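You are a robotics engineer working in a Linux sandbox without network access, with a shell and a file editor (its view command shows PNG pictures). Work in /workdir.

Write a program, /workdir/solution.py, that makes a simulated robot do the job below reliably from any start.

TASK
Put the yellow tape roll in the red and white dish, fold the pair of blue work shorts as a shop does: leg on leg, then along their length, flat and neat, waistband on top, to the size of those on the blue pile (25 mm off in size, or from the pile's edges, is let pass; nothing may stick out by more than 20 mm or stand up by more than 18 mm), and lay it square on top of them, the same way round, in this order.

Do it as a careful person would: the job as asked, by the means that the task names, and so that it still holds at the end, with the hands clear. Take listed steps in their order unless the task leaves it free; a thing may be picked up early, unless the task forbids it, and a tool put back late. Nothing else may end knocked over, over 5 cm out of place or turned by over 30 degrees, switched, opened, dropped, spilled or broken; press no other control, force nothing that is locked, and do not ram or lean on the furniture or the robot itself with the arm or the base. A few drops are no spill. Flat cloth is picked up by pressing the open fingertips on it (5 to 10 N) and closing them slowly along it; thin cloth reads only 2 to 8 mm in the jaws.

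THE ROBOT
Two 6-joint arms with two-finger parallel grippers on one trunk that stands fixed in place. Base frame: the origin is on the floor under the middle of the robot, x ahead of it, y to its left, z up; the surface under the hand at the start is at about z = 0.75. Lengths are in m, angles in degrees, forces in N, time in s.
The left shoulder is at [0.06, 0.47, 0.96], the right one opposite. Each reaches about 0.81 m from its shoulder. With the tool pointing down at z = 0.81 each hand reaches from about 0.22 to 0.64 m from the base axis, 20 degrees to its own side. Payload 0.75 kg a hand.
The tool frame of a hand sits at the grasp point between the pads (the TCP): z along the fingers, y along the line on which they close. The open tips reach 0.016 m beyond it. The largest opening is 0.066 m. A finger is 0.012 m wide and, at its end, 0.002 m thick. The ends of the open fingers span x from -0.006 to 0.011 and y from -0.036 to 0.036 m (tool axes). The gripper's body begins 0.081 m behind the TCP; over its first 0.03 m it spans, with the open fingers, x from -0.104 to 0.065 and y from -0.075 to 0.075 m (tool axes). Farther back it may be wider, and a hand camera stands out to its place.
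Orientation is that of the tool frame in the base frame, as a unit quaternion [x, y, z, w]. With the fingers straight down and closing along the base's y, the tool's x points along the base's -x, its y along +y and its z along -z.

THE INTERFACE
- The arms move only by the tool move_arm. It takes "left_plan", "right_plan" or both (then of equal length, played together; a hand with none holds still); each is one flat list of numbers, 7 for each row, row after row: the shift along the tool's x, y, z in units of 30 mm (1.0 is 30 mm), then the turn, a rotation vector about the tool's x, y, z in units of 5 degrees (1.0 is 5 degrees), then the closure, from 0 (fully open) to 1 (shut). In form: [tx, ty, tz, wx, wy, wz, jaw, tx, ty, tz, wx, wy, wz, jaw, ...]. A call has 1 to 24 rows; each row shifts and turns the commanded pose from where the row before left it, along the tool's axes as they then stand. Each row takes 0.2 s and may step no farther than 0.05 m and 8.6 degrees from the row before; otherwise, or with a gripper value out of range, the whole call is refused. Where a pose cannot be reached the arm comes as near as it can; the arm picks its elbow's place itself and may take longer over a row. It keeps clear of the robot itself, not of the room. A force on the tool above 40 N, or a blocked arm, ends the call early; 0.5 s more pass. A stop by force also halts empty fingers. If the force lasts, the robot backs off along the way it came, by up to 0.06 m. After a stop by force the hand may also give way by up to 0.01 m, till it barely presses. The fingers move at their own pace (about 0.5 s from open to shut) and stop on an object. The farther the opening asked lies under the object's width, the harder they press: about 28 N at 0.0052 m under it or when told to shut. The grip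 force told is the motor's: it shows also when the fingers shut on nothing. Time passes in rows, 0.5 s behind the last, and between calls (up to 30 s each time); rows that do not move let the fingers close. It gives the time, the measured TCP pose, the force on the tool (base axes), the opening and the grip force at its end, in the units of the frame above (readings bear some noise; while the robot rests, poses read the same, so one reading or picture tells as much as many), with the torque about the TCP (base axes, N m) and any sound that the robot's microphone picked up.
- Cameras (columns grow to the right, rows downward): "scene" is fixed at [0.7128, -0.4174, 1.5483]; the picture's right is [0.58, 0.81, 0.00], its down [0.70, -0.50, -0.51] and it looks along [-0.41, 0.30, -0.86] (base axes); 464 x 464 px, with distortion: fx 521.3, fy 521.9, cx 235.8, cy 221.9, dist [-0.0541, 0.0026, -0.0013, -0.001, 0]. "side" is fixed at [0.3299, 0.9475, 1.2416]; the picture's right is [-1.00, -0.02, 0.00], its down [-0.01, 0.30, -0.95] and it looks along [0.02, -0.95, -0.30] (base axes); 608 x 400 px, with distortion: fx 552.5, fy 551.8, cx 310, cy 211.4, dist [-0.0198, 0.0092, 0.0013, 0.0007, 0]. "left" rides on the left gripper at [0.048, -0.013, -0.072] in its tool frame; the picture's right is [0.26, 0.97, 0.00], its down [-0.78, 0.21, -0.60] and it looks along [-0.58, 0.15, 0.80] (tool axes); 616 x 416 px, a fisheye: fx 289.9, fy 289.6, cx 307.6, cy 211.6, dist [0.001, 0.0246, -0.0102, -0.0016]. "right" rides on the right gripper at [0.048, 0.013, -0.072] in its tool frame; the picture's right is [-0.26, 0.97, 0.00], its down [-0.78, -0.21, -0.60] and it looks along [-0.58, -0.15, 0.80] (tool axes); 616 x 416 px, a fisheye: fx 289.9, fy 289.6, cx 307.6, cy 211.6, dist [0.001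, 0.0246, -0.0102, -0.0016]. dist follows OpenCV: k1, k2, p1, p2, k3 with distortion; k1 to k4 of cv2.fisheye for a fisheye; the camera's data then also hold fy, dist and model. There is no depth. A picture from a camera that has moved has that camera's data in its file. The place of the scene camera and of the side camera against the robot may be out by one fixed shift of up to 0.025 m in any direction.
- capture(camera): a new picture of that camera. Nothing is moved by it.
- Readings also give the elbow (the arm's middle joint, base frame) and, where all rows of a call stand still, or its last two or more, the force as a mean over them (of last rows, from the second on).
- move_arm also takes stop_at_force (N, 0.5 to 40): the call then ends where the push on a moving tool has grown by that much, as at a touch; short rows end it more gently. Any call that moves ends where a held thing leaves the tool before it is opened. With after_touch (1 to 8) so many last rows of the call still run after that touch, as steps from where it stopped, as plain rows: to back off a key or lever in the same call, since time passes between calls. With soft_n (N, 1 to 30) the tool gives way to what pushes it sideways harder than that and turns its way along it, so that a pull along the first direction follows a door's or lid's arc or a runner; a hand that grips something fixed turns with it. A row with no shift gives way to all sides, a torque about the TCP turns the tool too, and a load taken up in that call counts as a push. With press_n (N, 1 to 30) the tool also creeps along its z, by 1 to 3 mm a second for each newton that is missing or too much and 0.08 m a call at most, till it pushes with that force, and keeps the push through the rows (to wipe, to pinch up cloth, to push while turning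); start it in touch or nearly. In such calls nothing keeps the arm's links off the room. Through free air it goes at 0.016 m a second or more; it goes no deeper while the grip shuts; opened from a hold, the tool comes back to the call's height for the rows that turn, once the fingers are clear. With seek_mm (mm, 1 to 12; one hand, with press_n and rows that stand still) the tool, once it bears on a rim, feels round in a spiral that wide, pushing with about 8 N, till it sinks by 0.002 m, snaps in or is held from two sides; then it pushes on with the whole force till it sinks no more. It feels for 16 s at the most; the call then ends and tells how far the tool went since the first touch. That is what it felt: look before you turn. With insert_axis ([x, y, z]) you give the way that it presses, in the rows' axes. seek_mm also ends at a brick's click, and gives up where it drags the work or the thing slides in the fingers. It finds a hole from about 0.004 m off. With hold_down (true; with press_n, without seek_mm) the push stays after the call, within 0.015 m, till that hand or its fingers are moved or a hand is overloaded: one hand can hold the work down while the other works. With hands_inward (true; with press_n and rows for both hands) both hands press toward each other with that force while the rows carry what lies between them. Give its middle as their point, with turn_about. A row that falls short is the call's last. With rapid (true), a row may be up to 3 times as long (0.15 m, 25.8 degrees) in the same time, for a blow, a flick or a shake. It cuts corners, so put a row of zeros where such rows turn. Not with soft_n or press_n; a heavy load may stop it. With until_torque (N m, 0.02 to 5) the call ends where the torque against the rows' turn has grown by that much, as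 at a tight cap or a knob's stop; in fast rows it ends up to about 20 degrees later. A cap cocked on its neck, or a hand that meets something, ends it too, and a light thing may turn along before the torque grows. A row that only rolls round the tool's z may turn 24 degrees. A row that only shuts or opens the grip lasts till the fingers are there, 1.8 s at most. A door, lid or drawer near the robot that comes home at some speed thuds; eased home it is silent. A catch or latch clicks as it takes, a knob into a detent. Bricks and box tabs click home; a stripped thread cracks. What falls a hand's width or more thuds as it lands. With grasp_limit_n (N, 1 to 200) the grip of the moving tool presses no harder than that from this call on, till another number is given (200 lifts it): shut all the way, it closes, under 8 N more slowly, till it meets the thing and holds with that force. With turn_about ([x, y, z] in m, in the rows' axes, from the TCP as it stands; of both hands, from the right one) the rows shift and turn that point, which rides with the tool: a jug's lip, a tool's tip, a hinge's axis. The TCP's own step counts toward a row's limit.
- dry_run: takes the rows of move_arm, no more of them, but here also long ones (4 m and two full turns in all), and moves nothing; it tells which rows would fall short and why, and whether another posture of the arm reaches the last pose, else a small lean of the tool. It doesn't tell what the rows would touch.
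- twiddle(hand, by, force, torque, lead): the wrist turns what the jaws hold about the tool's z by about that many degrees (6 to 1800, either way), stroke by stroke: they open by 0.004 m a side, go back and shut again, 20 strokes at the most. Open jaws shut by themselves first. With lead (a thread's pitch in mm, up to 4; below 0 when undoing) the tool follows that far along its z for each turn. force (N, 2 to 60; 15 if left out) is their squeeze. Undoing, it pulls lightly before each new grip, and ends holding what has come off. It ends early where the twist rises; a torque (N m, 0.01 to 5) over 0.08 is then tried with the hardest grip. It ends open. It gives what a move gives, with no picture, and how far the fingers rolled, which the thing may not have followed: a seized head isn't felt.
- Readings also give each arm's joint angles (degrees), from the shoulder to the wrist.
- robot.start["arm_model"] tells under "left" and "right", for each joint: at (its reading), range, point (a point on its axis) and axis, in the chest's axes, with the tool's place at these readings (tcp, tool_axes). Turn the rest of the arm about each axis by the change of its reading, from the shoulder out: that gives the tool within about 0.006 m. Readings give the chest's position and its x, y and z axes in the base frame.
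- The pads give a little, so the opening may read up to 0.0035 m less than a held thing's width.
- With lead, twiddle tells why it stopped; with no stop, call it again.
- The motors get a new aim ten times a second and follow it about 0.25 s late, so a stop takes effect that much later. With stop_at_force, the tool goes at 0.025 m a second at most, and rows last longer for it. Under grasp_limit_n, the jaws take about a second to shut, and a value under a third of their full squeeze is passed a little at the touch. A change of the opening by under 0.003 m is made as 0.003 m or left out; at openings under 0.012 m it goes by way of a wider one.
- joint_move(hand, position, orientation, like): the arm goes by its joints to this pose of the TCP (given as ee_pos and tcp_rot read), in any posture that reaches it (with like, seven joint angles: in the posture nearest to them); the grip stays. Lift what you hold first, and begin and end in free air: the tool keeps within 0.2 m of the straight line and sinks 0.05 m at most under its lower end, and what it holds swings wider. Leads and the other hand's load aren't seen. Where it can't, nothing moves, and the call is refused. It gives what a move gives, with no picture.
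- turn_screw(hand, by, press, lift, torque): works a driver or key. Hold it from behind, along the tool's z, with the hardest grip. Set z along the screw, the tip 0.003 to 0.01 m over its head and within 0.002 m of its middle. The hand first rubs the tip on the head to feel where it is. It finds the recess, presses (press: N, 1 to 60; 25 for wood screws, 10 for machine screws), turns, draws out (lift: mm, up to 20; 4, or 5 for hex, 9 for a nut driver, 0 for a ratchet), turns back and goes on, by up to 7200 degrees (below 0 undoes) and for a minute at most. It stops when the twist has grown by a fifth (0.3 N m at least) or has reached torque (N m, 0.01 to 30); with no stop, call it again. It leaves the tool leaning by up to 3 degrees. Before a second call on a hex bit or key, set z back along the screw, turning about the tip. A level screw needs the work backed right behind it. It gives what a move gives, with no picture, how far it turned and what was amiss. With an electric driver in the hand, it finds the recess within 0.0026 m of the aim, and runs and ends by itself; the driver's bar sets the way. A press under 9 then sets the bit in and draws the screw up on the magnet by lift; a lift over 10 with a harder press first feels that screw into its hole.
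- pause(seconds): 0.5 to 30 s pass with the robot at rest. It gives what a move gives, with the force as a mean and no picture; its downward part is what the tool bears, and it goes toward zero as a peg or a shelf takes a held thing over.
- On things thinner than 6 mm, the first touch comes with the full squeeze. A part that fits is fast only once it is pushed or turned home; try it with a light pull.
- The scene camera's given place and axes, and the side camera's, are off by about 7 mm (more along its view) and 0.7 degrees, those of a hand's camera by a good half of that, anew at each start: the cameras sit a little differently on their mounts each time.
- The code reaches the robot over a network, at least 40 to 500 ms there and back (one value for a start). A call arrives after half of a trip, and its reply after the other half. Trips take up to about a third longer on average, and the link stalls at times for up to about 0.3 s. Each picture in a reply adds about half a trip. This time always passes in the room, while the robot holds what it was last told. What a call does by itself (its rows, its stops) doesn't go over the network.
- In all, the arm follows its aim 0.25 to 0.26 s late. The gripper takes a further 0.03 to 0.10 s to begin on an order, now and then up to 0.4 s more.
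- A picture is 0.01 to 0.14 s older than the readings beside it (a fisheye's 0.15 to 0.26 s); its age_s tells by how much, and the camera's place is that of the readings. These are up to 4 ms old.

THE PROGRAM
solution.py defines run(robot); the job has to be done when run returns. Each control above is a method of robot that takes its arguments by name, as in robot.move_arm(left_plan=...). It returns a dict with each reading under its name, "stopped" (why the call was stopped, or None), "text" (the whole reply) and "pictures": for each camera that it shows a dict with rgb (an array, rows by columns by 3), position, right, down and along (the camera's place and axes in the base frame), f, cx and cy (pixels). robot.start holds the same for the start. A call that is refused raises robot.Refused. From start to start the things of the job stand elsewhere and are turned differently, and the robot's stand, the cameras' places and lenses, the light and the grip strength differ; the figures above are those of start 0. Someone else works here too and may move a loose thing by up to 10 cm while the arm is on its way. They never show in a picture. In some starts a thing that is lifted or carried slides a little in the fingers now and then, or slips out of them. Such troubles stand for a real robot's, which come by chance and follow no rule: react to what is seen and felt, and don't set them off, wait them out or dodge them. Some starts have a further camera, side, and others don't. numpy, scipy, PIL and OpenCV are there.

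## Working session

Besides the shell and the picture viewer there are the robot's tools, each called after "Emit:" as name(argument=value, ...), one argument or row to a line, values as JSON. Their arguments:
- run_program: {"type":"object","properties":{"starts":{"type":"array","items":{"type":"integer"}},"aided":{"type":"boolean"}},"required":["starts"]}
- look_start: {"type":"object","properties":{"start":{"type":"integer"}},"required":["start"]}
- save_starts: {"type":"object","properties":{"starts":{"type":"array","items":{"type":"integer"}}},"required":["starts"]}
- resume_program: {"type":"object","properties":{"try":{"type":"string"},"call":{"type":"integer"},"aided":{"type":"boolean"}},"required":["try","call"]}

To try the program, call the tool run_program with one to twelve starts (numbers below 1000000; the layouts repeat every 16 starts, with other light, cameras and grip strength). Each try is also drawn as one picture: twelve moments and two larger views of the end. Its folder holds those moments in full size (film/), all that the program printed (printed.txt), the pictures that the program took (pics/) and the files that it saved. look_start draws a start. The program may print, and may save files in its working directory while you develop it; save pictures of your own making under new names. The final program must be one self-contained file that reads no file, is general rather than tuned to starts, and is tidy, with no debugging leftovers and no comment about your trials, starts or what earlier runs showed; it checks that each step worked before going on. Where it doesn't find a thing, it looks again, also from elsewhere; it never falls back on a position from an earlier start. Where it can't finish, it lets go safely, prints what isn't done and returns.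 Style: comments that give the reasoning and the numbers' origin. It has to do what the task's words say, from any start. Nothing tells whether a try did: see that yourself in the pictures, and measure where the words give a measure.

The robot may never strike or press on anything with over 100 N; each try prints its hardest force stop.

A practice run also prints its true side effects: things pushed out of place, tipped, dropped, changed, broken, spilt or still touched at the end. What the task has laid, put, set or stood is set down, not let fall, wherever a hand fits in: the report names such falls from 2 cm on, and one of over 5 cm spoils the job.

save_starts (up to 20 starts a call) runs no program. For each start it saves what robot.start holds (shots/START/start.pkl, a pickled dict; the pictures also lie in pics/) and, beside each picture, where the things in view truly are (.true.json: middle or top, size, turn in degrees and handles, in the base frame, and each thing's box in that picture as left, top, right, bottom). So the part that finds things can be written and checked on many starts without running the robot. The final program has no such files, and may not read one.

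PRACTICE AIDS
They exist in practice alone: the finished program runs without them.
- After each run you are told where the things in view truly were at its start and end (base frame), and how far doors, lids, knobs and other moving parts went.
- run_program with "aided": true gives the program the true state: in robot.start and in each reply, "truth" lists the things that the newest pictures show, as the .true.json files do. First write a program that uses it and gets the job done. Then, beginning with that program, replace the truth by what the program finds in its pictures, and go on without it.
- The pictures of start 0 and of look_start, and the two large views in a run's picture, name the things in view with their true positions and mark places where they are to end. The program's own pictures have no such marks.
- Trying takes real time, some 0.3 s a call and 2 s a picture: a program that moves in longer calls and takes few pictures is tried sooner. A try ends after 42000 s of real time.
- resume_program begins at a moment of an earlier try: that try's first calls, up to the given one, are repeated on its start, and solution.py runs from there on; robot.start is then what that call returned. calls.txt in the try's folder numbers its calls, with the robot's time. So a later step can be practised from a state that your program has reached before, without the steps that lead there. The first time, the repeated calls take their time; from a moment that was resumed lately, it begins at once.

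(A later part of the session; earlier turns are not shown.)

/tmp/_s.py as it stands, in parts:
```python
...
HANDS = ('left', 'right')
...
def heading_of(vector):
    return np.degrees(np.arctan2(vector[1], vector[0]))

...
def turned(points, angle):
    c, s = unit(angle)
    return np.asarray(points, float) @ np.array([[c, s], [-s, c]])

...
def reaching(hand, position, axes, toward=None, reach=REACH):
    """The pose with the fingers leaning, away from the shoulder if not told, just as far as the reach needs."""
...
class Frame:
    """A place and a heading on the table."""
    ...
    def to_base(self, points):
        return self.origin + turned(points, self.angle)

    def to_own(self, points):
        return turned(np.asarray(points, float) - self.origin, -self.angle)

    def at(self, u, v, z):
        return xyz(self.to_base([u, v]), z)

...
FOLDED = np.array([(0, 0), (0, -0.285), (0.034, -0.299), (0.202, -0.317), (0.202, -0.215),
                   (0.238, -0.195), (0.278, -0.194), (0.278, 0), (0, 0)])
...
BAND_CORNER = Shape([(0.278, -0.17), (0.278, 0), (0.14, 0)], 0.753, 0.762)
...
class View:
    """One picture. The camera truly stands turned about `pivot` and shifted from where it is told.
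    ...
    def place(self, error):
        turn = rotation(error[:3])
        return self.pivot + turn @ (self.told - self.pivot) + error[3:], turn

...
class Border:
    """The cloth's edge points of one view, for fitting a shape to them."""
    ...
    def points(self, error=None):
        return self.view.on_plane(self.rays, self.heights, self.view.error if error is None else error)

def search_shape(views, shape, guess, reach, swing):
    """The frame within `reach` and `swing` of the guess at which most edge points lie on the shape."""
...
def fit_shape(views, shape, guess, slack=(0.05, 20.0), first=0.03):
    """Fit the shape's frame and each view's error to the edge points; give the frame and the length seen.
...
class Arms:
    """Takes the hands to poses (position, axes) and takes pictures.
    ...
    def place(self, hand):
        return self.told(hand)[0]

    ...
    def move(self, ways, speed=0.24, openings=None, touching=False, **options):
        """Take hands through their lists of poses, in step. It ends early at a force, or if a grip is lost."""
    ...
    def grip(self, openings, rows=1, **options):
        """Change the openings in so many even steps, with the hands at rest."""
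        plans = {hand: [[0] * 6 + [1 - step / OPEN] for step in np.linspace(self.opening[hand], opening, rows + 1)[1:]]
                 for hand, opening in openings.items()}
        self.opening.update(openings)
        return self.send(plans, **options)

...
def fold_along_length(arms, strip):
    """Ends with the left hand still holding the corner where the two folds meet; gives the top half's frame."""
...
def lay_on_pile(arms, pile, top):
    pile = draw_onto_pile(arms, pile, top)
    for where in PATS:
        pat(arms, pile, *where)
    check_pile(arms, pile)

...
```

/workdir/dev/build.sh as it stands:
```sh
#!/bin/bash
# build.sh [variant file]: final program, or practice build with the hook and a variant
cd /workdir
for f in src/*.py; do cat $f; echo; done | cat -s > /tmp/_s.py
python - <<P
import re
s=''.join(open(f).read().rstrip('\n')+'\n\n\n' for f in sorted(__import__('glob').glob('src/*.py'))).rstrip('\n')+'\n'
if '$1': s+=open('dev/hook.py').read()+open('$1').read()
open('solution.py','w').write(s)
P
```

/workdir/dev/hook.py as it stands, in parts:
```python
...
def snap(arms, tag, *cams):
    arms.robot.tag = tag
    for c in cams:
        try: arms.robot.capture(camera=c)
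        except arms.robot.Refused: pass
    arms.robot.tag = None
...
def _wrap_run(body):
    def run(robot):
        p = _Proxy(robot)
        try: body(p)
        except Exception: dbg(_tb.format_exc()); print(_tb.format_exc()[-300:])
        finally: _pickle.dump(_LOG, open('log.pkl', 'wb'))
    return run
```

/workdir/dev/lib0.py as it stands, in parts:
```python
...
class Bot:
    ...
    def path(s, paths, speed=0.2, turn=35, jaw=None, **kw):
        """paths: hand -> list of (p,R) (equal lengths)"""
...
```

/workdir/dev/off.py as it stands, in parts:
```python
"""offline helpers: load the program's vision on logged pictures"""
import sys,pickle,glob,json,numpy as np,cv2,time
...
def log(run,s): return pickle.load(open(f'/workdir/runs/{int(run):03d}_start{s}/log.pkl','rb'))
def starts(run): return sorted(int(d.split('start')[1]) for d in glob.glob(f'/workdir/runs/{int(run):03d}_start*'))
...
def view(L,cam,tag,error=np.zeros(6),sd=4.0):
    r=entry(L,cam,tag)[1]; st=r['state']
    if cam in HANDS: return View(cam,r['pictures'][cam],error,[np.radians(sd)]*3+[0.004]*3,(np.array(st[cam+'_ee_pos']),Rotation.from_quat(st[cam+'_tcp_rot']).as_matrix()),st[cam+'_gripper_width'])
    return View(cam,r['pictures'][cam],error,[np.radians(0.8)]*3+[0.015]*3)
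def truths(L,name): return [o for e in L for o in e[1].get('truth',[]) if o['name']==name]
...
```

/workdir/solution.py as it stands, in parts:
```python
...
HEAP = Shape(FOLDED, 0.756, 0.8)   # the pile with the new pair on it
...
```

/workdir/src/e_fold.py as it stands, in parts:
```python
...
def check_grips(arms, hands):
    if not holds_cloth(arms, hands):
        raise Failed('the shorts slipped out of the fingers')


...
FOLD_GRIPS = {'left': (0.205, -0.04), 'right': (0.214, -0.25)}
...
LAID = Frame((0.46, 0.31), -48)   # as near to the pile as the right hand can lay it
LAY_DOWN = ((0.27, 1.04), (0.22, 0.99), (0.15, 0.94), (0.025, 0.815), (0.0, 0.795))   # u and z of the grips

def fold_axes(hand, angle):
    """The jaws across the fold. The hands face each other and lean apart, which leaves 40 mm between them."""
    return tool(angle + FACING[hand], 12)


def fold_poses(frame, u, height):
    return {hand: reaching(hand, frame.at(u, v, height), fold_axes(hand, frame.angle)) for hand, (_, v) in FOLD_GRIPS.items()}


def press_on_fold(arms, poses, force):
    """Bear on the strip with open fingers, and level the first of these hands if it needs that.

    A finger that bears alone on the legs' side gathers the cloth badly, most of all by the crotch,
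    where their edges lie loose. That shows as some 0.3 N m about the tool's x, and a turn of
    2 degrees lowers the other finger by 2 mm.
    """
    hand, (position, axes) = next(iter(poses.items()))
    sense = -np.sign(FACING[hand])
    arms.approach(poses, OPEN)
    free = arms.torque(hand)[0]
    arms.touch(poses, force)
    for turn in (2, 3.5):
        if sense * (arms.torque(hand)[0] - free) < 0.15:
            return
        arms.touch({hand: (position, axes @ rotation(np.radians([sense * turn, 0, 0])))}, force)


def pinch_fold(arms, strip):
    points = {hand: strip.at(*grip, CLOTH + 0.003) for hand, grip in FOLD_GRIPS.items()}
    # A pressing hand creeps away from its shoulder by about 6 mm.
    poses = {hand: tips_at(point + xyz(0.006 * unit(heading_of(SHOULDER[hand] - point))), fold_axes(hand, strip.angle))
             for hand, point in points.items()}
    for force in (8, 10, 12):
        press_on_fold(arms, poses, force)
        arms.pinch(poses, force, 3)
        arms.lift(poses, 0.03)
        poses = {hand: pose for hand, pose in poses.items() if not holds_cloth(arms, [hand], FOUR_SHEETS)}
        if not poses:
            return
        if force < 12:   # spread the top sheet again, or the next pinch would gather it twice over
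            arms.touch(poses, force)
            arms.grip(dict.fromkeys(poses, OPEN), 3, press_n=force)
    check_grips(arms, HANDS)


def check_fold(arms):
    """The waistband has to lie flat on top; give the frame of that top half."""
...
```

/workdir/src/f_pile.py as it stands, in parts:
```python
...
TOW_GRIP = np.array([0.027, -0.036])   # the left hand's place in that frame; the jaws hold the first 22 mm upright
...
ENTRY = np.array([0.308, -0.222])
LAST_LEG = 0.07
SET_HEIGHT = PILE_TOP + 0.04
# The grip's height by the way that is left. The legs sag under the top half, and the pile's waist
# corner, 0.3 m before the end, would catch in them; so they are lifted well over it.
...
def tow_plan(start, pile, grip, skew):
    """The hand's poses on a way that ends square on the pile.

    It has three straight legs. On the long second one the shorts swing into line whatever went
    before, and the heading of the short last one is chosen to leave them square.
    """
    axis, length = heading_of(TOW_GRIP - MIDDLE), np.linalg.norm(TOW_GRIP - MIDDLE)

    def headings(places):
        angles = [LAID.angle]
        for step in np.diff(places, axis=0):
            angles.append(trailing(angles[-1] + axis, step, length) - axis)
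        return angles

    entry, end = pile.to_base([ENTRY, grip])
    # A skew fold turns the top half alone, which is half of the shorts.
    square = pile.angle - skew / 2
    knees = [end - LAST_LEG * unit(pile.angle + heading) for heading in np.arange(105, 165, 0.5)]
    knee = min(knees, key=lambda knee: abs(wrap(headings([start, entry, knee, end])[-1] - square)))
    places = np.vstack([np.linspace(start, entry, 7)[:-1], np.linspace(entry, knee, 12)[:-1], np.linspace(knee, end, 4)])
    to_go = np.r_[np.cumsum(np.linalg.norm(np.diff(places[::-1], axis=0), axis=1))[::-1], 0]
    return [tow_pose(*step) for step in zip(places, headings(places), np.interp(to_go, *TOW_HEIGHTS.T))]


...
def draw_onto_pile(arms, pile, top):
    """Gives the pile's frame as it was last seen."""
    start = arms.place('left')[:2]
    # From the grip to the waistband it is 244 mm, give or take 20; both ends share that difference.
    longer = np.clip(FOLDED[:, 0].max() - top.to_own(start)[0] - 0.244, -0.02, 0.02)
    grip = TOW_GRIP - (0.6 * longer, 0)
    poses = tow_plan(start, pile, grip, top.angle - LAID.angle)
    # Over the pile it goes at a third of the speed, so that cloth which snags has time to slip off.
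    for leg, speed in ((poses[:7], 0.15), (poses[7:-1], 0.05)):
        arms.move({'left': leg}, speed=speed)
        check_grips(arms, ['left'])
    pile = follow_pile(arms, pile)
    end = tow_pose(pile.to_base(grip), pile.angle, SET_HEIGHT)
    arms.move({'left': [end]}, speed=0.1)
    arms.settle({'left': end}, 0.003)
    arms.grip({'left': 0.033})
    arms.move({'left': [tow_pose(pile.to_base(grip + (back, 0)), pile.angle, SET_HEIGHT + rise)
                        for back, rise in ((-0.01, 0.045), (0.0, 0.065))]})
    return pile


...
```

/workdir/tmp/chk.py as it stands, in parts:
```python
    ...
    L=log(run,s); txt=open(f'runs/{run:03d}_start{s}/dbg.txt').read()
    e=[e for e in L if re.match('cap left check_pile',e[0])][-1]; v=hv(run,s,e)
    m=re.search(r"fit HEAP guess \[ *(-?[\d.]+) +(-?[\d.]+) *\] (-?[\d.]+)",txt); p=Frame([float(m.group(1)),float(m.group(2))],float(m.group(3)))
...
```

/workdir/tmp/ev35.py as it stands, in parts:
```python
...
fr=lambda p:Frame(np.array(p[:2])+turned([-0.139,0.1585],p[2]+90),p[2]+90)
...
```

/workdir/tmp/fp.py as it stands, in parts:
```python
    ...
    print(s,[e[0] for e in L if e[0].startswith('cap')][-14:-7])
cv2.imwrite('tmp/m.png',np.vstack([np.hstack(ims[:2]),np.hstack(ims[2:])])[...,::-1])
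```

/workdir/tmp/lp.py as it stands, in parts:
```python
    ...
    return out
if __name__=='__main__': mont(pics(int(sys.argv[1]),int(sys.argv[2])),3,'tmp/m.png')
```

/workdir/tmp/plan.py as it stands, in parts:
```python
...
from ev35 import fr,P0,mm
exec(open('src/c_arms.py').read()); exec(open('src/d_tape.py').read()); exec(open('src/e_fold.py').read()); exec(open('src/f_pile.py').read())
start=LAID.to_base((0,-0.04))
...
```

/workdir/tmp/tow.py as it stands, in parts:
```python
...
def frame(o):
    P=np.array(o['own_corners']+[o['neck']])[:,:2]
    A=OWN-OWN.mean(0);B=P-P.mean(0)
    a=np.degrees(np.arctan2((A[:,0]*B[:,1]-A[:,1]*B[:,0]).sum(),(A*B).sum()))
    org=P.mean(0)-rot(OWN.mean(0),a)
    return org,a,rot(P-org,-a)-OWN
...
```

```bash
cd /workdir; for r in 046 047 049; do grep "move [LR]" runs/${r}_start180/dbg.txt | cut -d' ' -f1-30 | sed 's/t=[0-9.()]* //' | cut -c1-120; echo; done; for s in 135 143 147 174; do grep -B2 "fold_along_length.* move [LR]" runs/034_start$s/dbg.txt | grep "move [LR]\|lift"| sed 's/t=[0-9.()]* //' | cut -c1-120 | head -8; echo; done
```

```text
  1 _whole:1340 move L n=4 p=[0.316 0.098 0.917] d=[-4 -1 -3] F=[ 1 -1 -7] w=0.0068 g=17  
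  1 _whole:1340 move R n=4 p=[ 0.479 -0.031  0.915] d=[-4  2 -5] F=[-2  1 -6] w=0.0091 g=16  
  2 _whole:1342 move L n=20 p=[0.611 0.085 1.039] d=[ 0  2 -1] F=[-18   9  -6] w=0.0064 g=17  
  2 _whole:1342 move R n=20 p=[ 0.455 -0.063  1.047] d=[ 0 -5  7] F=[-14 -15  -8] w=0.0081 g=16  
  4 _whole:1344 move L n=14 p=[0.433 0.275 0.795] d=[ 3 -8  0] F=[12 -5 -5] w=0.0062 g=16  
  4 _whole:1344 move R n=14 p=[0.281 0.142 0.794] d=[ 6 -1 -1] F=[ -6 -18   3] w=0.0081 g=16  

  1 _var:1351 move L n=4 p=[0.321 0.093 0.917] d=[-4 -1 -3] F=[ 0 -1 -7] w=0.0068 g=17  
  1 _var:1351 move R n=4 p=[ 0.474 -0.028  0.915] d=[-3  0 -5] F=[-1  1 -6] w=0.0091 g=17  
  2 _var:1354 move L n=20 p=[0.605 0.081 1.04 ] d=[0 3 0] F=[-16   8  -5] w=0.0064 g=17  
  2 _var:1354 move R n=20 p=[ 0.46  -0.057  1.041] d=[ 0 -4  1] F=[ 2  1 -1] w=0.0083 g=16  
  4 _var:1358 move L n=14 p=[0.434 0.275 0.793] d=[ 3 -8 -2] F=[ 9 -4 -5] w=0.0062 g=16  
  4 _var:1358 move R n=14 p=[0.281 0.143 0.799] d=[7 0 4] F=[ -6 -19   3] w=0.0085 g=16  

  1 _var:1351 move L n=4 p=[0.316 0.098 0.917] d=[-3 -1 -3] F=[ 1 -1 -7] w=0.0068 g=17  
  1 _var:1351 move R n=4 p=[ 0.479 -0.031  0.915] d=[-4  2 -5] F=[-2  0 -6] w=0.0091 g=16  
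  2 _var:1354 move L n=8 p=[0.416 0.114 1.043] d=[0 3 3] F=[-11   8  -7] w=0.0066 g=17  
  2 _var:1354 move R n=8 p=[ 0.505 -0.078  1.04 ] d=[-4  0  0] F=[ 0  0 -6] w=0.0087 g=16  
  4 _var:1354 move L n=12 p=[0.609 0.082 1.037] d=[-2  0 -3] F=[-12   7  -4] w=0.0064 g=17  
  4 _var:1354 move R n=12 p=[ 0.454 -0.064  1.045] d=[-1 -6  5] F=[-5 -5 -2] w=0.0079 g=17  

 94 lift:686 move L n=3 p=[0.296 0.066 0.799] d=[2 0 0] F=[ 1  1 -6] w=0.0078 g=16  
 94 lift:686 move R n=3 p=[ 0.471 -0.053  0.801] d=[ 3  4 -1] F=[16 13 -5] w=0.0078 g=16  
 95 fold_along_length:1089 move L n=4 p=[0.318 0.091 0.919] d=[-1 -3 -1] F=[ 0  1 -6] w=0.0078 g=16  
 95 fold_along_length:1089 move R n=4 p=[ 0.486 -0.031  0.914] d=[ 0  1 -6] F=[ 1  0 -5] w=0.0076 g=15  
 96 fold_along_length:1092 move L n=20 p=[0.61  0.079 1.042] d=[-1 -3  2] F=[-1 -1  3] w=0.0067 g=16  
 96 fold_along_length:1092 move R n=20 p=[ 0.455 -0.059  1.046] d=[ 1 -1  6] F=[-10 -10  -6] w=0.0062 g=18  
 97 fold_along_length:1094 move L n=14 p=[0.432 0.28  0.799] d=[ 2 -3  4] F=[10 -5 -4] w=0.0067 g=16  
 97 fold_along_length:1094 move R n=14 p=[0.281 0.143 0.797] d=[6 0 2] F=[ 0 -4  3] w=0.0059 g=18  

 92 lift:686 move L n=3 p=[0.27  0.054 0.802] d=[0 0 0] F=[ 1  1 -7] w=0.0073 g=19  
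 92 lift:686 move R n=3 p=[ 0.446 -0.062  0.807] d=[3 5 1] F=[-3 -4 -3] w=0.0081 g=19  
 93 fold_along_length:1089 move L n=4 p=[0.292 0.081 0.918] d=[-4 -5 -2] F=[ 0 -1 -7] w=0.0073 g=20  
 93 fold_along_length:1089 move R n=4 p=[ 0.462 -0.042  0.914] d=[ 1  2 -6] F=[-1 -2 -7] w=0.0081 g=19  
 94 fold_along_length:1092 move L n=21 p=[0.61  0.078 1.042] d=[-1 -4  2] F=[ 0 -2  4] w=0.0067 g=18  
 94 fold_along_length:1092 move R n=21 p=[ 0.454 -0.06   1.044] d=[-1 -2  4] F=[-12 -12  -6] w=0.0064 g=19  
 95 fold_along_length:1094 move L n=14 p=[0.433 0.281 0.799] d=[ 2 -2  4] F=[12 -6 -4] w=0.0064 g=17  
 95 fold_along_length:1094 move R n=14 p=[0.281 0.142 0.797] d=[6 0 2] F=[ 0 -5  4] w=0.0064 g=19  

122 lift:686 move R n=3 p=[ 0.438 -0.073  0.808] d=[-2 -1 -3] F=[-1 -2 -6] w=0.0064 g=18  
123 fold_along_length:1089 move L n=4 p=[0.296 0.081 0.919] d=[ 3 -3 -1] F=[ 0  0 -7] w=0.0076 g=24  
123 fold_along_length:1089 move R n=4 p=[ 0.461 -0.044  0.919] d=[ 0  0 -1] F=[-5 -2 -6] w=0.0060 g=18  
124 fold_along_length:1092 move L n=21 p=[0.607 0.076 1.035] d=[-4 -7 -5] F=[-18   9  -5] w=0.0068 g=22  
124 fold_along_length:1092 move R n=21 p=[ 0.456 -0.059  1.044] d=[ 1 -1  4] F=[-2 -3 -2] w=0.0056 g=19  
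125 fold_along_length:1094 move L n=14 p=[0.433 0.276 0.801] d=[ 3 -7  6] F=[10 -5 -4] w=0.0060 g=28  
125 fold_along_length:1094 move R n=14 p=[0.283 0.142 0.801] d=[9 0 6] F=[2 0 3] w=0.0056 g=19  
127 fold_along_length:1097 move R n=5 p=[0.289 0.126 0.923] d=[-5  5 -7] F=[ 7 18 -1] w=0.0332 g=0  

133 lift:686 move R n=3 p=[ 0.454 -0.073  0.795] d=[-1 -1  1] F=[-2 -2 -6] w=0.0068 g=24  
134 fold_along_length:1089 move L n=4 p=[0.317 0.087 0.919] d=[-1 -2 -1] F=[-1 -1 -8] w=0.0072 g=22  
134 fold_along_length:1089 move R n=4 p=[ 0.48  -0.043  0.924] d=[1 2 4] F=[ 3  3 -4] w=0.0068 g=24  
135 fold_along_length:1092 move L n=20 p=[0.606 0.073 1.037] d=[-5 -9 -3] F=[-21   9  -6] w=0.0064 g=26  
135 fold_along_length:1092 move R n=20 p=[ 0.457 -0.06   1.043] d=[ 2 -2  3] F=[-12 -14 -10] w=0.0048 g=26  
136 fold_along_length:1094 move L n=14 p=[0.435 0.281 0.8  ] d=[ 5 -2  5] F=[12 -7 -4] w=0.0064 g=25  
136 fold_along_length:1094 move R n=14 p=[0.278 0.141 0.798] d=[ 4 -2  3] F=[ -3 -13   2] w=0.0048 g=26  
138 fold_along_length:1097 move R n=5 p=[0.292 0.123 0.928] d=[-2  3 -2] F=[-1 -3 -5] w=0.0328 g=0  
```

```bash
cd /workdir; cat > tmp/cf.py <<'E'
import sys,re; sys.path.insert(0,'dev'); sys.path.insert(0,'tmp')
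from off import *
LAID=Frame((0.46,0.31),-48)
def vw(r,cam):
    st=r['state']; tw=r['twist']
    if cam in HANDS: return View(cam,r['pictures'][cam],np.r_[tw[0],0,0,0],np.r_[tw[1],[0.003]*3],(np.array(st[cam+'_ee_pos']),Rotation.from_quat(st[cam+'_tcp_rot']).as_matrix()),st[cam+'_gripper_width'])
    return View(cam,r['pictures'][cam],*tw)
ims=[]
def draw(name,views,top):
    im=np.full((300,300,3),255,np.uint8); px=lambda p:np.round((np.array(p)*[1,-1]+(0.15,0.12))*560).astype(np.int32)
    cv2.polylines(im,[px(FOLDED)],True,(0,160,0),1); out=[]
    for v,c in zip(views,((255,0,0),(0,0,255))):
        P=top.to_own(Border(v,BAND_CORNER).points())
        for p in px(P): cv2.circle(im,tuple(int(x) for x in p),1,c,-1)
    cv2.putText(im,name,(5,15),0,0.5,(0,0,0),1); ims.append(im)
if __name__=='__main__':
  for run,ss in ((34,starts(34)),(31,starts(31)[:9])):
    for s in ss:
        L=log(run,s); views=[vw([e for e in L if e[0].startswith('cap %s check_fold'%c)][-1][1],c) for c in ('right','scene')]
        top,seen=fit_shape(views,BAND_CORNER,search_shape(views,BAND_CORNER,LAID,0.06,15)); draw('%d/%d'%(run,s),views,top)
  for run in (46,47,48):
    L=log(run,180); views=[vw([e for e in L if e[0].startswith('cap scene laid')][-1][1],'scene')]
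    top,seen=fit_shape(views,BAND_CORNER,search_shape(views,BAND_CORNER,LAID,0.06,15)); draw('%d/180 %.2f'%(run,seen),views,top)
  cv2.imwrite('tmp/m.png',np.vstack([np.hstack(ims[i:i+6]) for i in range(0,24,6)]))
E
python3 tmp/cf.py
```

```text
(no output)
```

View /workdir/tmp/m.png

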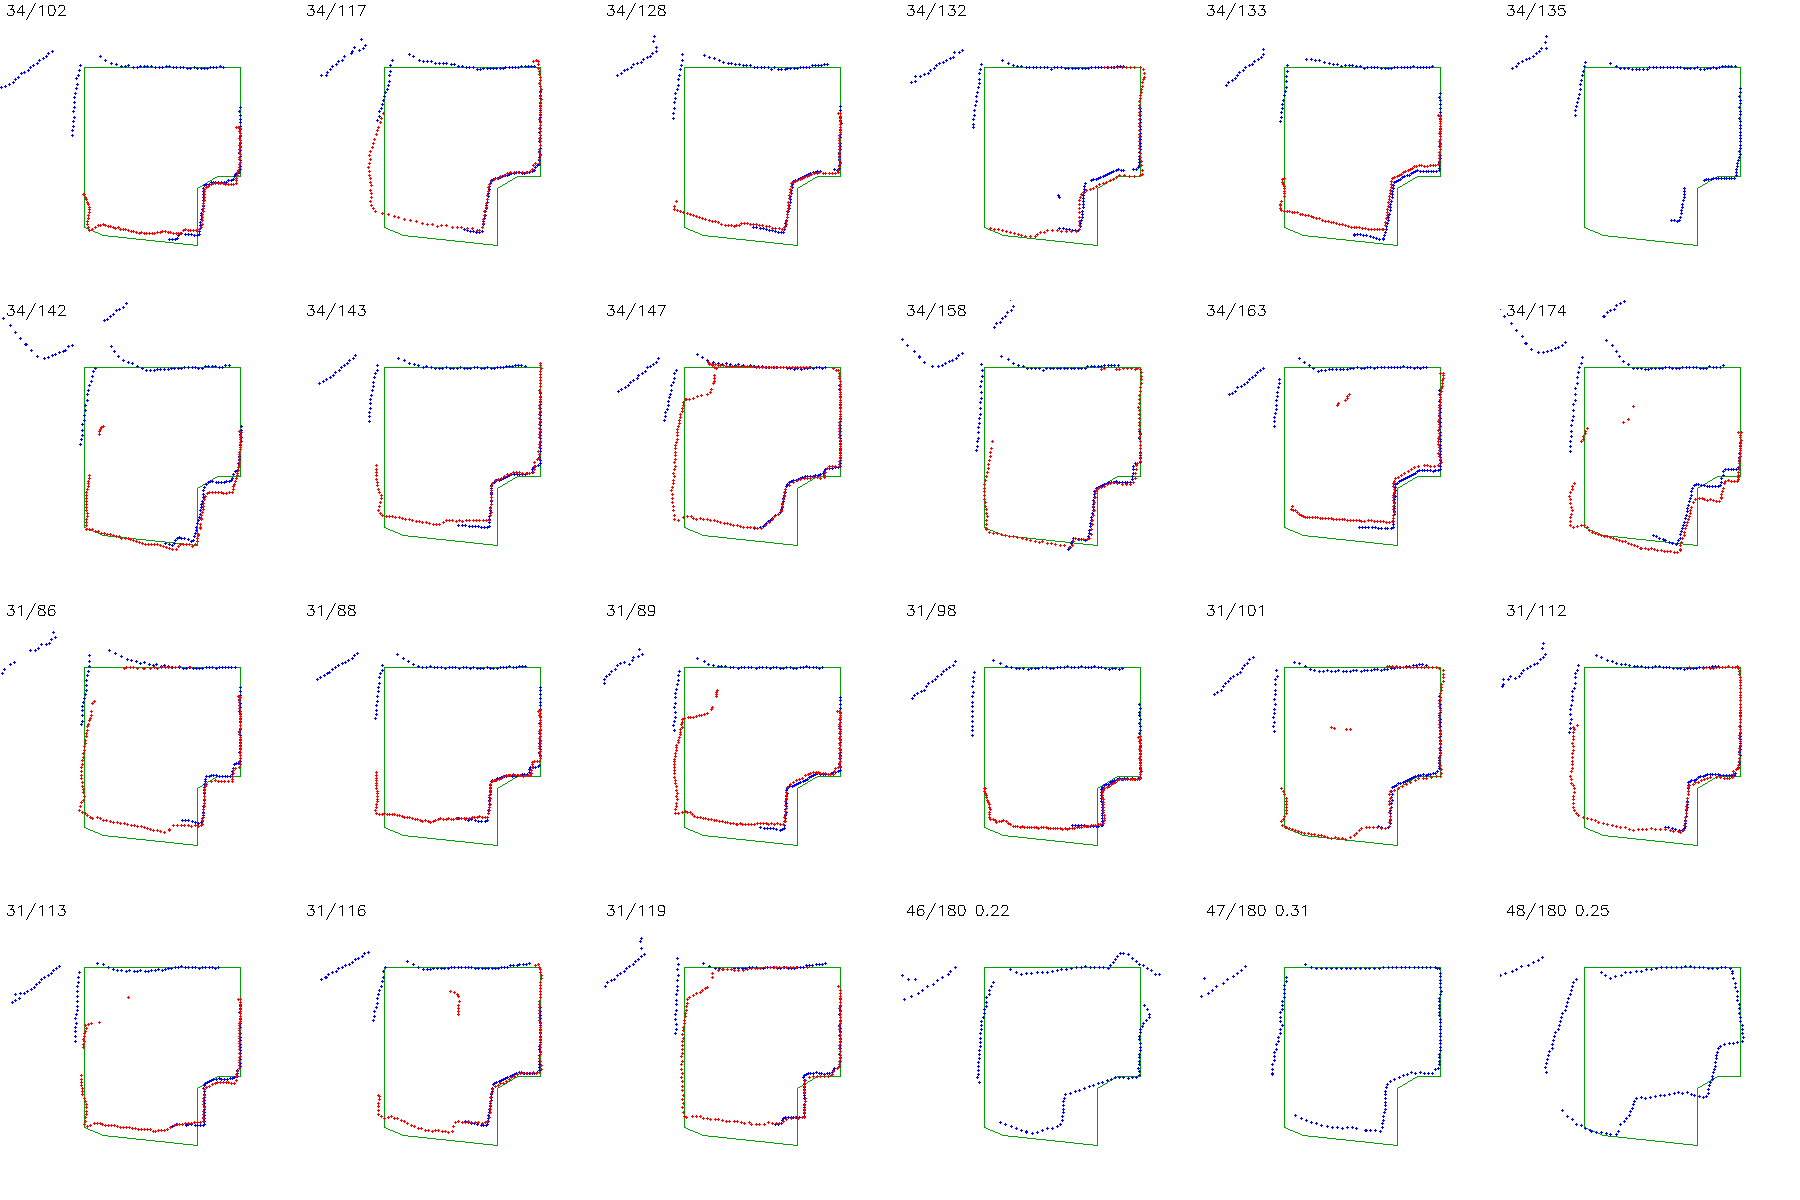

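```bash
cd /workdir; python3 - <<'E'
import re
p='src/e_fold.py'; s=open(p).read()
old=s[s.index("def fold_poses("):s.index("def press_on_fold(")]
new='''def fold_poses(frame, u, height, span):
    """Both hands on the fold, which is `span` long between them."""
    left = FOLD_GRIPS['left'][1]
    right = left - span + (CARRY_SLACK if height > 0.9 else 0)
    return {hand: reaching(hand, frame.at(u, v, height), fold_axes(hand, frame.angle)) for hand, v in zip(HANDS, (left, right))}


'''
s=s.replace(old,new)
s=s.replace("""LAY_DOWN = ((0.27""","""CARRY_SLACK = 0.004               # the arms err by this much, and a taut fold draws the inner leg out of the jaws
LAY_DOWN = ((0.27""")
old=s[s.index("    pinch_fold(arms, strip)\n    top = LAY_DOWN"):]
new='''    pinch_fold(arms, strip)
    span = np.linalg.norm((arms.place('left') - arms.place('right'))[:2])

    def carry(way, speed):
        stages = [fold_poses(*stage, span) for stage in way]
        arms.move({hand: [stage[hand] for stage in stages] for hand in HANDS}, speed=speed)

    carry([(strip, 0.245, 0.92)], 0.18)
    lifted, hung = strip.to_base((0.29, 0)), LAID.to_base((LAY_DOWN[0][0], 0))
    carry([(Frame(lifted + share * (hung - lifted), strip.angle + share * (LAID.angle - strip.angle)), 0, LAY_DOWN[0][1])
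           for share in np.linspace(0, 1, 5)], 0.18)
    carry([(LAID, u, height) for u, height in LAY_DOWN[1:]], 0.16)
    check_grips(arms, HANDS)
    arms.grip({'right': 0.033})
    arms.move({'right': [fold_poses(LAID, u, height, span)['right'] for u, height in ((-0.01, 0.835), (0.03, 0.93))]})
    return check_fold(arms)
'''
s=s.replace(old,new); open(p,'w').write(s)
p='src/f_pile.py'; s=open(p).read()
s=s.replace("""    # A skew fold turns the top half alone, which is half of the shorts.
    square = pile.angle - skew / 2
""","""    # Of a skew fold, about a quarter is left after the way over the pile.
    square = pile.angle - SWING - skew / 4
""")
s=s.replace("""LAST_LEG = 0.07
""","""LAST_LEG = 0.07
SWING = 1.2   # lifted over the pile, the shorts swing this much farther than a trailer would
""")
s=s.replace("""    poses = tow_plan(start, pile, grip, top.angle - LAID.angle)
""","""    # The long line from the grip to the waistband's inner end shows the skew better than the edges do.
    neck = np.array([FOLDED[:, 0].max(), 0])
    skew = heading_of(top.to_base(neck) - start) - heading_of(neck - TOW_GRIP) - LAID.angle
    poses = tow_plan(start, pile, grip, skew)
""")
open(p,'w').write(s)
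E
cat dev/g8.py | head -40; grep -n "pile\b" src/d_tape.py | head -20; ls runs/044_start180; tail -30 runs/044_start180/calls.txt | tr '\n' ';'
```

```text
def _true_pile():
    o = _T['folded pair of blue work shorts']; a = o['yaw'] + 90
    return Frame(np.array(o['centre'][:2]) + turned([-0.139, 0.1585], a), a)
def _body(robot):
    robot.start = dict(robot.start, pictures={})
    arms = Arms(robot); arms.strength = 26
    # the twist that the run had allowed for, from the pose that it was holding
    want = fold_poses(LAID, 0, 0.795)['left'][1]
    tw = Rotation.from_matrix(want @ arms.told('left')[1].T).as_rotvec()
    arms.twists['left'] = [(arms.place('left'), tw, np.radians([0.7] * 3))]
    arms.opening['left'] = 0.0; arms.lead['left'] = -1.0
    snap(arms, 'before', 'left')
    pile = _true_pile(); print('twist', np.degrees(tw), 'pile', pile.origin, pile.angle)
    def see(k, *cams):
        snap(arms, 'tow%d' % k, *cams); p = _true_pile()
        o = _T.get('pair of blue work shorts')
        mid = lambda f: f.to_base((0.139, -0.1585))
        print(k, np.round(1000 * pile.to_own(arms.place('left')[:2])), round(arms.place('left')[2], 3), 'pile moved', np.round(1000 * (mid(p) - mid(pile))), round(p.angle - pile.angle, 1),
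              np.round(1000 * pile.to_own([q[:2] for q in o['own_corners'] + [o['neck']]])).astype(int).tolist(), o['top_z'])
    VARIANT(arms, pile, see)
def _base(arms, pile, see):
    poses = tow_plan(arms.place('left')[:2], pile, TOW_GRIP, 0.0)
    arms.move({'left': poses[:7]}, speed=0.15)
    arms.move({'left': poses[7:13]}, speed=0.15); see(12, 'left', 'right')
    arms.move({'left': poses[13:-1]}, speed=0.15); see(19, 'left', 'right')
def _whole(arms, pile, see):
    poses = tow_plan(arms.place('left')[:2], pile, TOW_GRIP, 0.0)
    arms.move({'left': poses[:7]}, speed=0.15)
    arms.move({'left': poses[7:-1]}, speed=0.15); see(19, 'left')
def _shifted(arms, pile, see):
    global ENTRY
    ENTRY = ENTRY + (0, SHIFT[int(pile.angle > 1.5)])
    poses = tow_plan(arms.place('left')[:2], pile, TOW_GRIP, 0.0)
    arms.move({'left': poses[:7]}, speed=0.15)
    arms.move({'left': poses[7:14]}, speed=0.15); see(13, 'left')
    arms.move({'left': poses[14:-1]}, speed=0.15); see(19, 'left')
SHIFT = (-0.014, -0.022)
def _slow(arms, pile, see):
    poses = tow_plan(arms.place('left')[:2], pile, TOW_GRIP, 0.0)
36:def find_pile(arms):
37:    """The pile stands beside the shorts, where only the left hand gets."""
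41:        pile, seen = fit_shape(views, PILE, search_shape(views, PILE, Frame((0.28, 0.66), 0), 0.15, 24))
43:            return pile
44:    raise Failed('the pile is not to be seen')
calls.txt
film.png
printed.txt
solution.py
112 186.6 s move_arm;113 188.6 s move_arm;114 189.9 s move_arm;115 191.1 s move_arm;116 192.6 s move_arm;117 194.7 s move_arm;118 195.9 s move_arm;119 197.1 s move_arm;120 198.3 s move_arm;121 200.4 s move_arm;122 201.7 s move_arm;123 202.9 s move_arm;124 204.2 s move_arm;125 206.3 s move_arm;126 207.5 s move_arm;127 208.8 s move_arm;128 210.3 s move_arm;129 212.1 s move_arm;130 213.4 s move_arm;131 214.7 s move_arm;132 217.7 s move_arm;133 219.5 s move_arm;134 220.8 s move_arm;135 222.0 s move_arm;136 225.0 s move_arm;137 226.8 s move_arm;138 228.1 s move_arm;139 229.4 s move_arm;140 232.5 s move_arm;141 232.8 s capture;
```

```bash
cd /workdir; cat > dev/g10.py <<'E'

def _body(robot):
    global pinch_fold, fold_poses
    robot.start = dict(robot.start, pictures={})
    arms = Arms(robot); arms.strength = 26
    strip = Frame((0.1345, -0.0666), 51.1)
    for h, p, t in (('left', (0.3684, 0.2035, 1.0454), (-0.0015, -0.0227, -0.0126)), ('right', (0.3461, -0.1947, 1.0572), (-0.0801, -0.079, 0.0472))):
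        arms.twists[h] = [(np.array(p), np.array(t), np.radians([0.7] * 3))]
        arms.opening[h] = 0.0; arms.lead[h] = 1.0
    pinch_fold = lambda *a: None
    if OLD:
        _fp = fold_poses
        fold_poses = lambda frame, u, height, span: _fp(frame, u, height, 0.21 + (CARRY_SLACK if height > 0.9 else 0))
    pile = Frame(np.array((0.386, 0.521)) + turned([-0.139, 0.1585], 1), 1)
    def state(frame):
        o = _T['pair of blue work shorts']; print(np.round(1000 * frame.to_own([q[:2] for q in o['own_corners'] + [o['neck']]])).astype(int).tolist(), o['top_z'], np.round(1000 * frame.to_own([q[:2] for q in o.get('corners', [])])).astype(int).tolist())
    top = fold_along_length(arms, strip); state(LAID)
    try: lay_on_pile(arms, pile, top); print('passed')
    except Failed as e: print('failed', e)
    state(pile); snap(arms, 'end', 'scene', 'right')
run = _wrap_run(_body)
OLD = False
E
dev/build.sh; python3 dev/mock.py 0 7 2>&1 | tail -12 | cut -c1-160; dev/build.sh dev/g10.py
```

```text
approach:677 hands starts [0, 7] e.g. 0.05
touch:667 hands starts [0, 7] e.g. 0.045
touch:668 hands starts [0, 7] e.g. 0.049
touch:668 left platform starts [0, 7] e.g. [0.271 0.072 0.77 ]
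touch:671 left platform starts [0, 7] e.g. [0.271 0.072 0.77 ]
touch:671 hands starts [0, 7] e.g. 0.049
pinch_fold:1068 left platform starts [0, 7] e.g. [0.271 0.072 0.77 ]
pinch_fold:1068 hands starts [0, 7] e.g. 0.049
clamp:663 left platform starts [0, 7] e.g. [0.271 0.072 0.77 ]
clamp:663 hands starts [0, 7] e.g. 0.049
lift:686 hands starts [0, 7] e.g. 0.039
carry:1097 hands starts [0, 7] e.g. 0.048
```

Emit:
resume_program(
  try="044_start180",
  call=95,
  aided=true,
)

```text
start 180: the program ran to its end; ended at 243 s after 48 calls; force stops 0; side effects: none; picture: runs/050_start180/film.png
truly, at the start (base frame, m): yellow tape roll middle [0.529, -0.353, 0.759], turned -111.0 degrees; pocket dish top [0.298, -0.395, 0.758], turned -80.0 degrees; pair of blue work shorts middle [0.461, 0.02, 0.753], its own corners (two of the hem, then the upper outer ends) [[0.223, 0.337, 0.756], [0.223, -0.297, 0.756], [0.703, -0.178, 0.757], [0.702, 0.214, 0.761]], the middle of its top edge [0.703, 0.02, 0.752], 100% lying open; red and white dish middle [0.298, -0.395, 0.767], turned -80.0 degrees
truly, at the end (base frame, m): yellow tape roll middle [0.292, -0.394, 0.767], turned -105.0 degrees; pocket dish top [0.298, -0.395, 0.758], turned -80.0 degrees; pair of blue work shorts middle [0.358, 0.533, 0.79], its own corners (two of the hem, then the upper outer ends) [[0.379, 0.36, 0.762], [0.438, 0.361, 0.787], [0.517, 0.482, 0.787], [0.509, 0.477, 0.797]], the middle of its top edge [0.513, 0.67, 0.791], 33% lying open; folded pair of blue work shorts middle [0.386, 0.521, 0.774], turned -89.0 degrees; folded pair of blue work shorts middle [0.381, 0.515, 0.758], turned -91.0 degrees; red and white dish middle [0.298, -0.395, 0.767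], turned -80.0 degrees
[[99, -275], [178, -298], [265, -177], [261, -182], [249, 10]] 0.806 [[249, 10], [-6, -23], [-27, -274], [178, -298]]
passed
[[129, -319], [188, -319], [269, -200], [261, -205], [269, -12]] 0.809 [[188, -319], [269, -12], [0, -6], [-16, -291]]
```

```bash
cd /workdir; ls runs | tail -3; tail -3 solution.py; grep "carry.* move [LR]\|fit " runs/050_start180/dbg.txt | sed 's/t=[0-9.()]* //' | cut -c1-125
```

```text
048_start180
049_start180
050_start180
    state(pile); snap(arms, 'end', 'scene', 'right')
run = _wrap_run(_body)
OLD = False
  1 carry:1097 move L n=4 p=[0.315 0.098 0.917] d=[-4 -1 -3] F=[ 0 -1 -8] w=0.0068 g=17  
  1 carry:1097 move R n=4 p=[ 0.472 -0.026  0.915] d=[-3  1 -5] F=[-1  1 -6] w=0.0091 g=17  
  2 carry:1097 move L n=20 p=[0.61  0.085 1.039] d=[-1  2 -1] F=[-17   8  -5] w=0.0064 g=17  
  2 carry:1097 move R n=20 p=[ 0.46  -0.057  1.045] d=[-2 -6  5] F=[-2 -3 -6] w=0.0082 g=16  
  3 carry:1097 move L n=14 p=[0.434 0.275 0.794] d=[ 4 -8 -1] F=[12 -4 -5] w=0.0062 g=16  
  3 carry:1097 move R n=14 p=[0.287 0.148 0.797] d=[8 1 2] F=[ -6 -18   4] w=0.0083 g=17  
    fit BAND_CORNER guess [0.474 0.317] -51.8 -> [0.441 0.319] -42.3 seen 0.31 right w=[-4.9 -4.5  2.6] dp=[ 0. -0. -0.] scen
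    fit PILE_CORNER guess [0.247 0.691] -3.0 -> [0.245 0.686] -2.2 seen 0.23 left w=[ 0.1 -1.2 -1.6] dp=[ 0.  0. -0.]
    fit HEAP guess [0.245 0.677] 1.0 -> [0.246 0.677] 0.4 seen 0.92 left w=[-1.5 -1.  -0.1] dp=[-0.  0.  3.]
```

View /workdir/runs/050_start180/film.png

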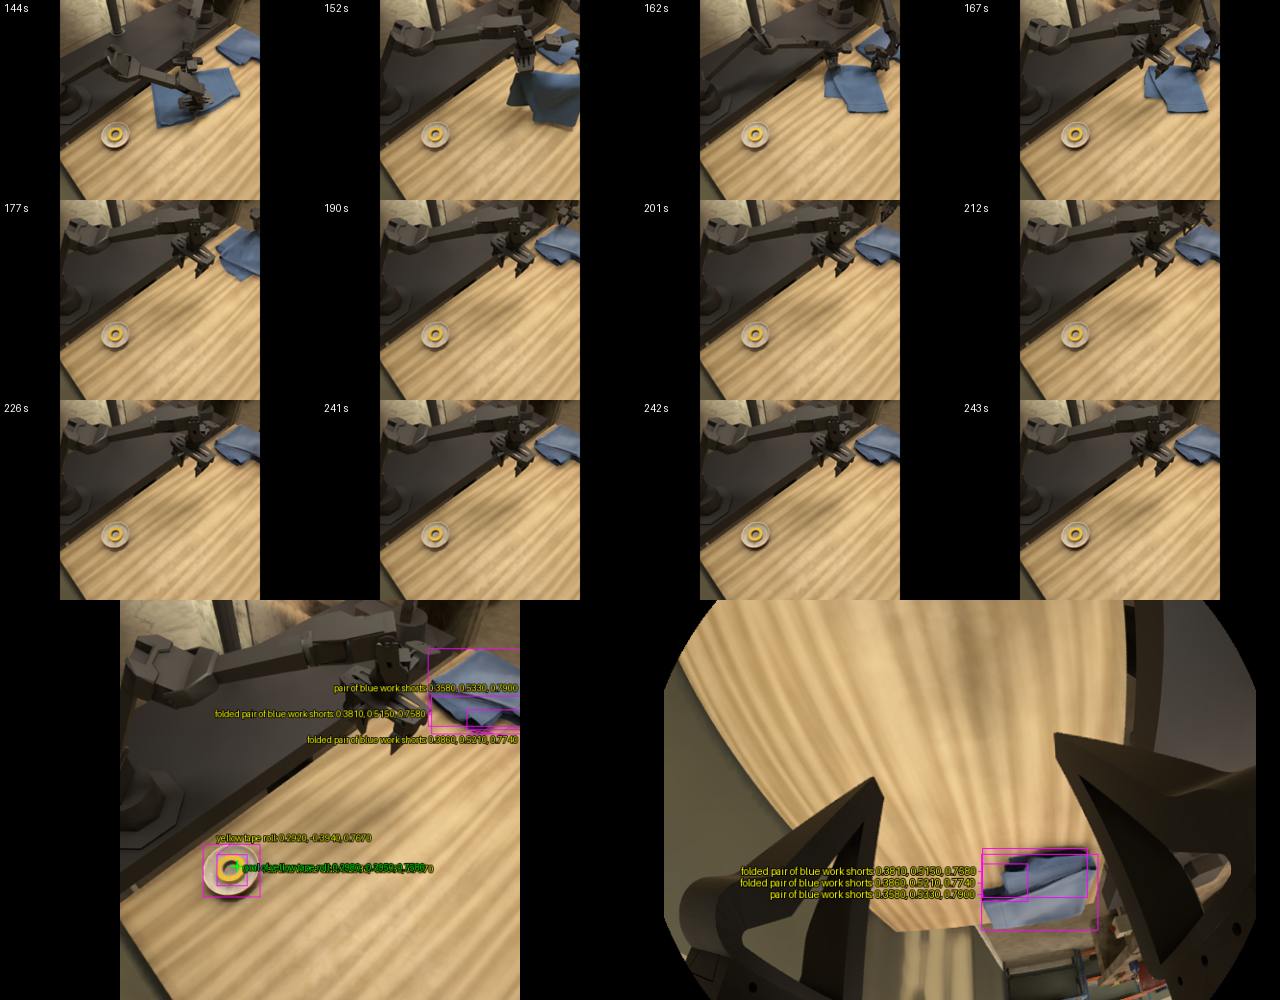

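```bash
cd /workdir; sed -i 's/^OLD = False/OLD = True/' dev/g10.py; dev/build.sh dev/g10.py; tail -1 solution.py
```

```text
OLD = True
```

Emit:
resume_program(
  try="044_start180",
  call=95,
  aided=true,
)

```text
start 180: the program ran to its end; ended at 234 s after 49 calls; force stops 0; side effects: none; picture: runs/051_start180/film.png
truly, at the start (base frame, m): yellow tape roll middle [0.529, -0.353, 0.759], turned -111.0 degrees; pocket dish top [0.298, -0.395, 0.758], turned -80.0 degrees; pair of blue work shorts middle [0.461, 0.02, 0.753], its own corners (two of the hem, then the upper outer ends) [[0.223, 0.337, 0.756], [0.223, -0.297, 0.756], [0.703, -0.178, 0.757], [0.702, 0.214, 0.761]], the middle of its top edge [0.703, 0.02, 0.752], 100% lying open; red and white dish middle [0.298, -0.395, 0.767], turned -80.0 degrees
truly, at the end (base frame, m): yellow tape roll middle [0.292, -0.394, 0.767], turned -105.0 degrees; pocket dish top [0.298, -0.395, 0.758], turned -80.0 degrees; pair of blue work shorts middle [0.382, 0.543, 0.795], its own corners (two of the hem, then the upper outer ends) [[0.375, 0.357, 0.763], [0.542, 0.477, 0.754], [0.566, 0.592, 0.797], [0.485, 0.43, 0.793]], the middle of its top edge [0.529, 0.617, 0.807], 30% lying open; folded pair of blue work shorts middle [0.386, 0.521, 0.774], turned -89.0 degrees; folded pair of blue work shorts middle [0.381, 0.515, 0.758], turned -91.0 degrees; red and white dish middle [0.298, -0.395, 0.767], turned -80.0 degrees
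[[117, -278], [220, -55], [281, 11], [258, -171], [241, 13]] 0.808 [[281, 11], [-4, -24], [-27, -272], [123, -289]]
failed cloth shows beyond the edges of the pile
[[125, -322], [294, -205], [320, -91], [236, -251], [284, -65]] 0.826 [[302, -51], [20, -10], [-1, -242], [234, -256]]
```

```bash
cd /workdir; dev/build.sh; grep "carry.* move [LR]\|fit " runs/051_start180/dbg.txt | sed 's/t=[0-9.()]* //' | cut -c1-125
```

```text
  1 carry:1097 move L n=4 p=[0.316 0.098 0.917] d=[-4 -1 -3] F=[ 1 -1 -7] w=0.0068 g=17  
  1 carry:1097 move R n=4 p=[ 0.479 -0.031  0.915] d=[-4  2 -5] F=[-2  1 -6] w=0.0091 g=16  
  2 carry:1097 move L n=20 p=[0.609 0.084 1.039] d=[-2  1 -1] F=[-17   8  -5] w=0.0064 g=17  
  2 carry:1097 move R n=20 p=[ 0.453 -0.064  1.047] d=[-2 -6  7] F=[-13 -14  -6] w=0.0079 g=17  
  3 carry:1097 move L n=14 p=[0.434 0.275 0.795] d=[ 4 -8  0] F=[12 -5 -5] w=0.0062 g=16  
  3 carry:1097 move R n=14 p=[0.282 0.143 0.795] d=[8 1 0] F=[ -6 -18   4] w=0.0081 g=17  
    fit BAND_CORNER guess [0.409 0.308] -36.8 -> [0.385 0.316] -26.6 seen 0.21 right w=[-5.  -4.3  2.6] dp=[-0. -0. -0.] scen
    fit PILE_CORNER guess [0.247 0.691] -3.0 -> [0.245 0.687] -2.3 seen 0.21 left w=[ 0.1 -1.2 -1.5] dp=[ 0.  0. -0.]
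    fit HEAP guess [0.245 0.677] 1.0 -> [0.251 0.677] 0.5 seen 0.60 left w=[-1.4  0.1 -0.1] dp=[-1. -0.  1.]
```

```bash
cd /workdir; tail -2 solution.py; cat > tmp/cp.py <<'E'
import sys,re; sys.path.insert(0,'dev'); sys.path.insert(0,'tmp')
from cf import *
import cf
from ev35 import fr
def last(L,t): return [e for e in L if e[0].startswith(t)][-1][1]
for run,s in ((50,180),(51,180)):
    L=log(run,s); views=[vw(last(L,'cap %s check_fold'%c),c) for c in ('right','scene')]
    top,seen=fit_shape(views,BAND_CORNER,search_shape(views,BAND_CORNER,LAID,0.06,15)); draw('fold %d/%d'%(run,s),views,top)
for run,ss in ((50,[180]),(51,[180]),(34,starts(34)),(31,[101,119,127,131,126,88,116,89])):
    for s in ss:
        L=log(run,s); P=[o for o in truths(L,'folded pair of blue work shorts') if o['centre'][2]>0.77][-1]; pile=fr((*P['centre'][:2],P['yaw']))
        v=vw(last(L,'cap left check_pile'),'left'); f,seen=fit_shape([v],HEAP,pile,slack=(0.01,2))
        im=np.full((300,300,3),255,np.uint8); px=lambda p:np.round((np.array(p)*[1,-1]+(0.1,0.1))*600).astype(np.int32)
        cv2.polylines(im,[px(FOLDED)],True,(0,160,0),1); Pt=pile.to_own(Border(v,HEAP).points())
        for p in px(Pt): cv2.circle(im,tuple(int(x) for x in p),1,(255,0,0),-1)
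        o=[o for e in L if e[0].startswith('cap') for o in e[1].get('truth',[]) if o['name'].startswith('pair')][-1]
        for p in px(pile.to_own([q[:2] for q in o['own_corners']+[o['neck']]+o.get('corners',[])])): cv2.circle(im,tuple(int(x) for x in p),3,(0,0,255),-1)
        cv2.putText(im,'%d/%d %.2f'%(run,s,seen),(5,15),0,0.5,(0,0,0),1); ims.append(im)
cv2.imwrite('tmp/m.png',np.vstack([np.hstack(ims[i:i+6]) for i in range(0,24,6)]))
E
python3 tmp/cp.py
```

```text
    else:
        print('The tape roll is in the dish and the shorts lie folded on the pile.')
```

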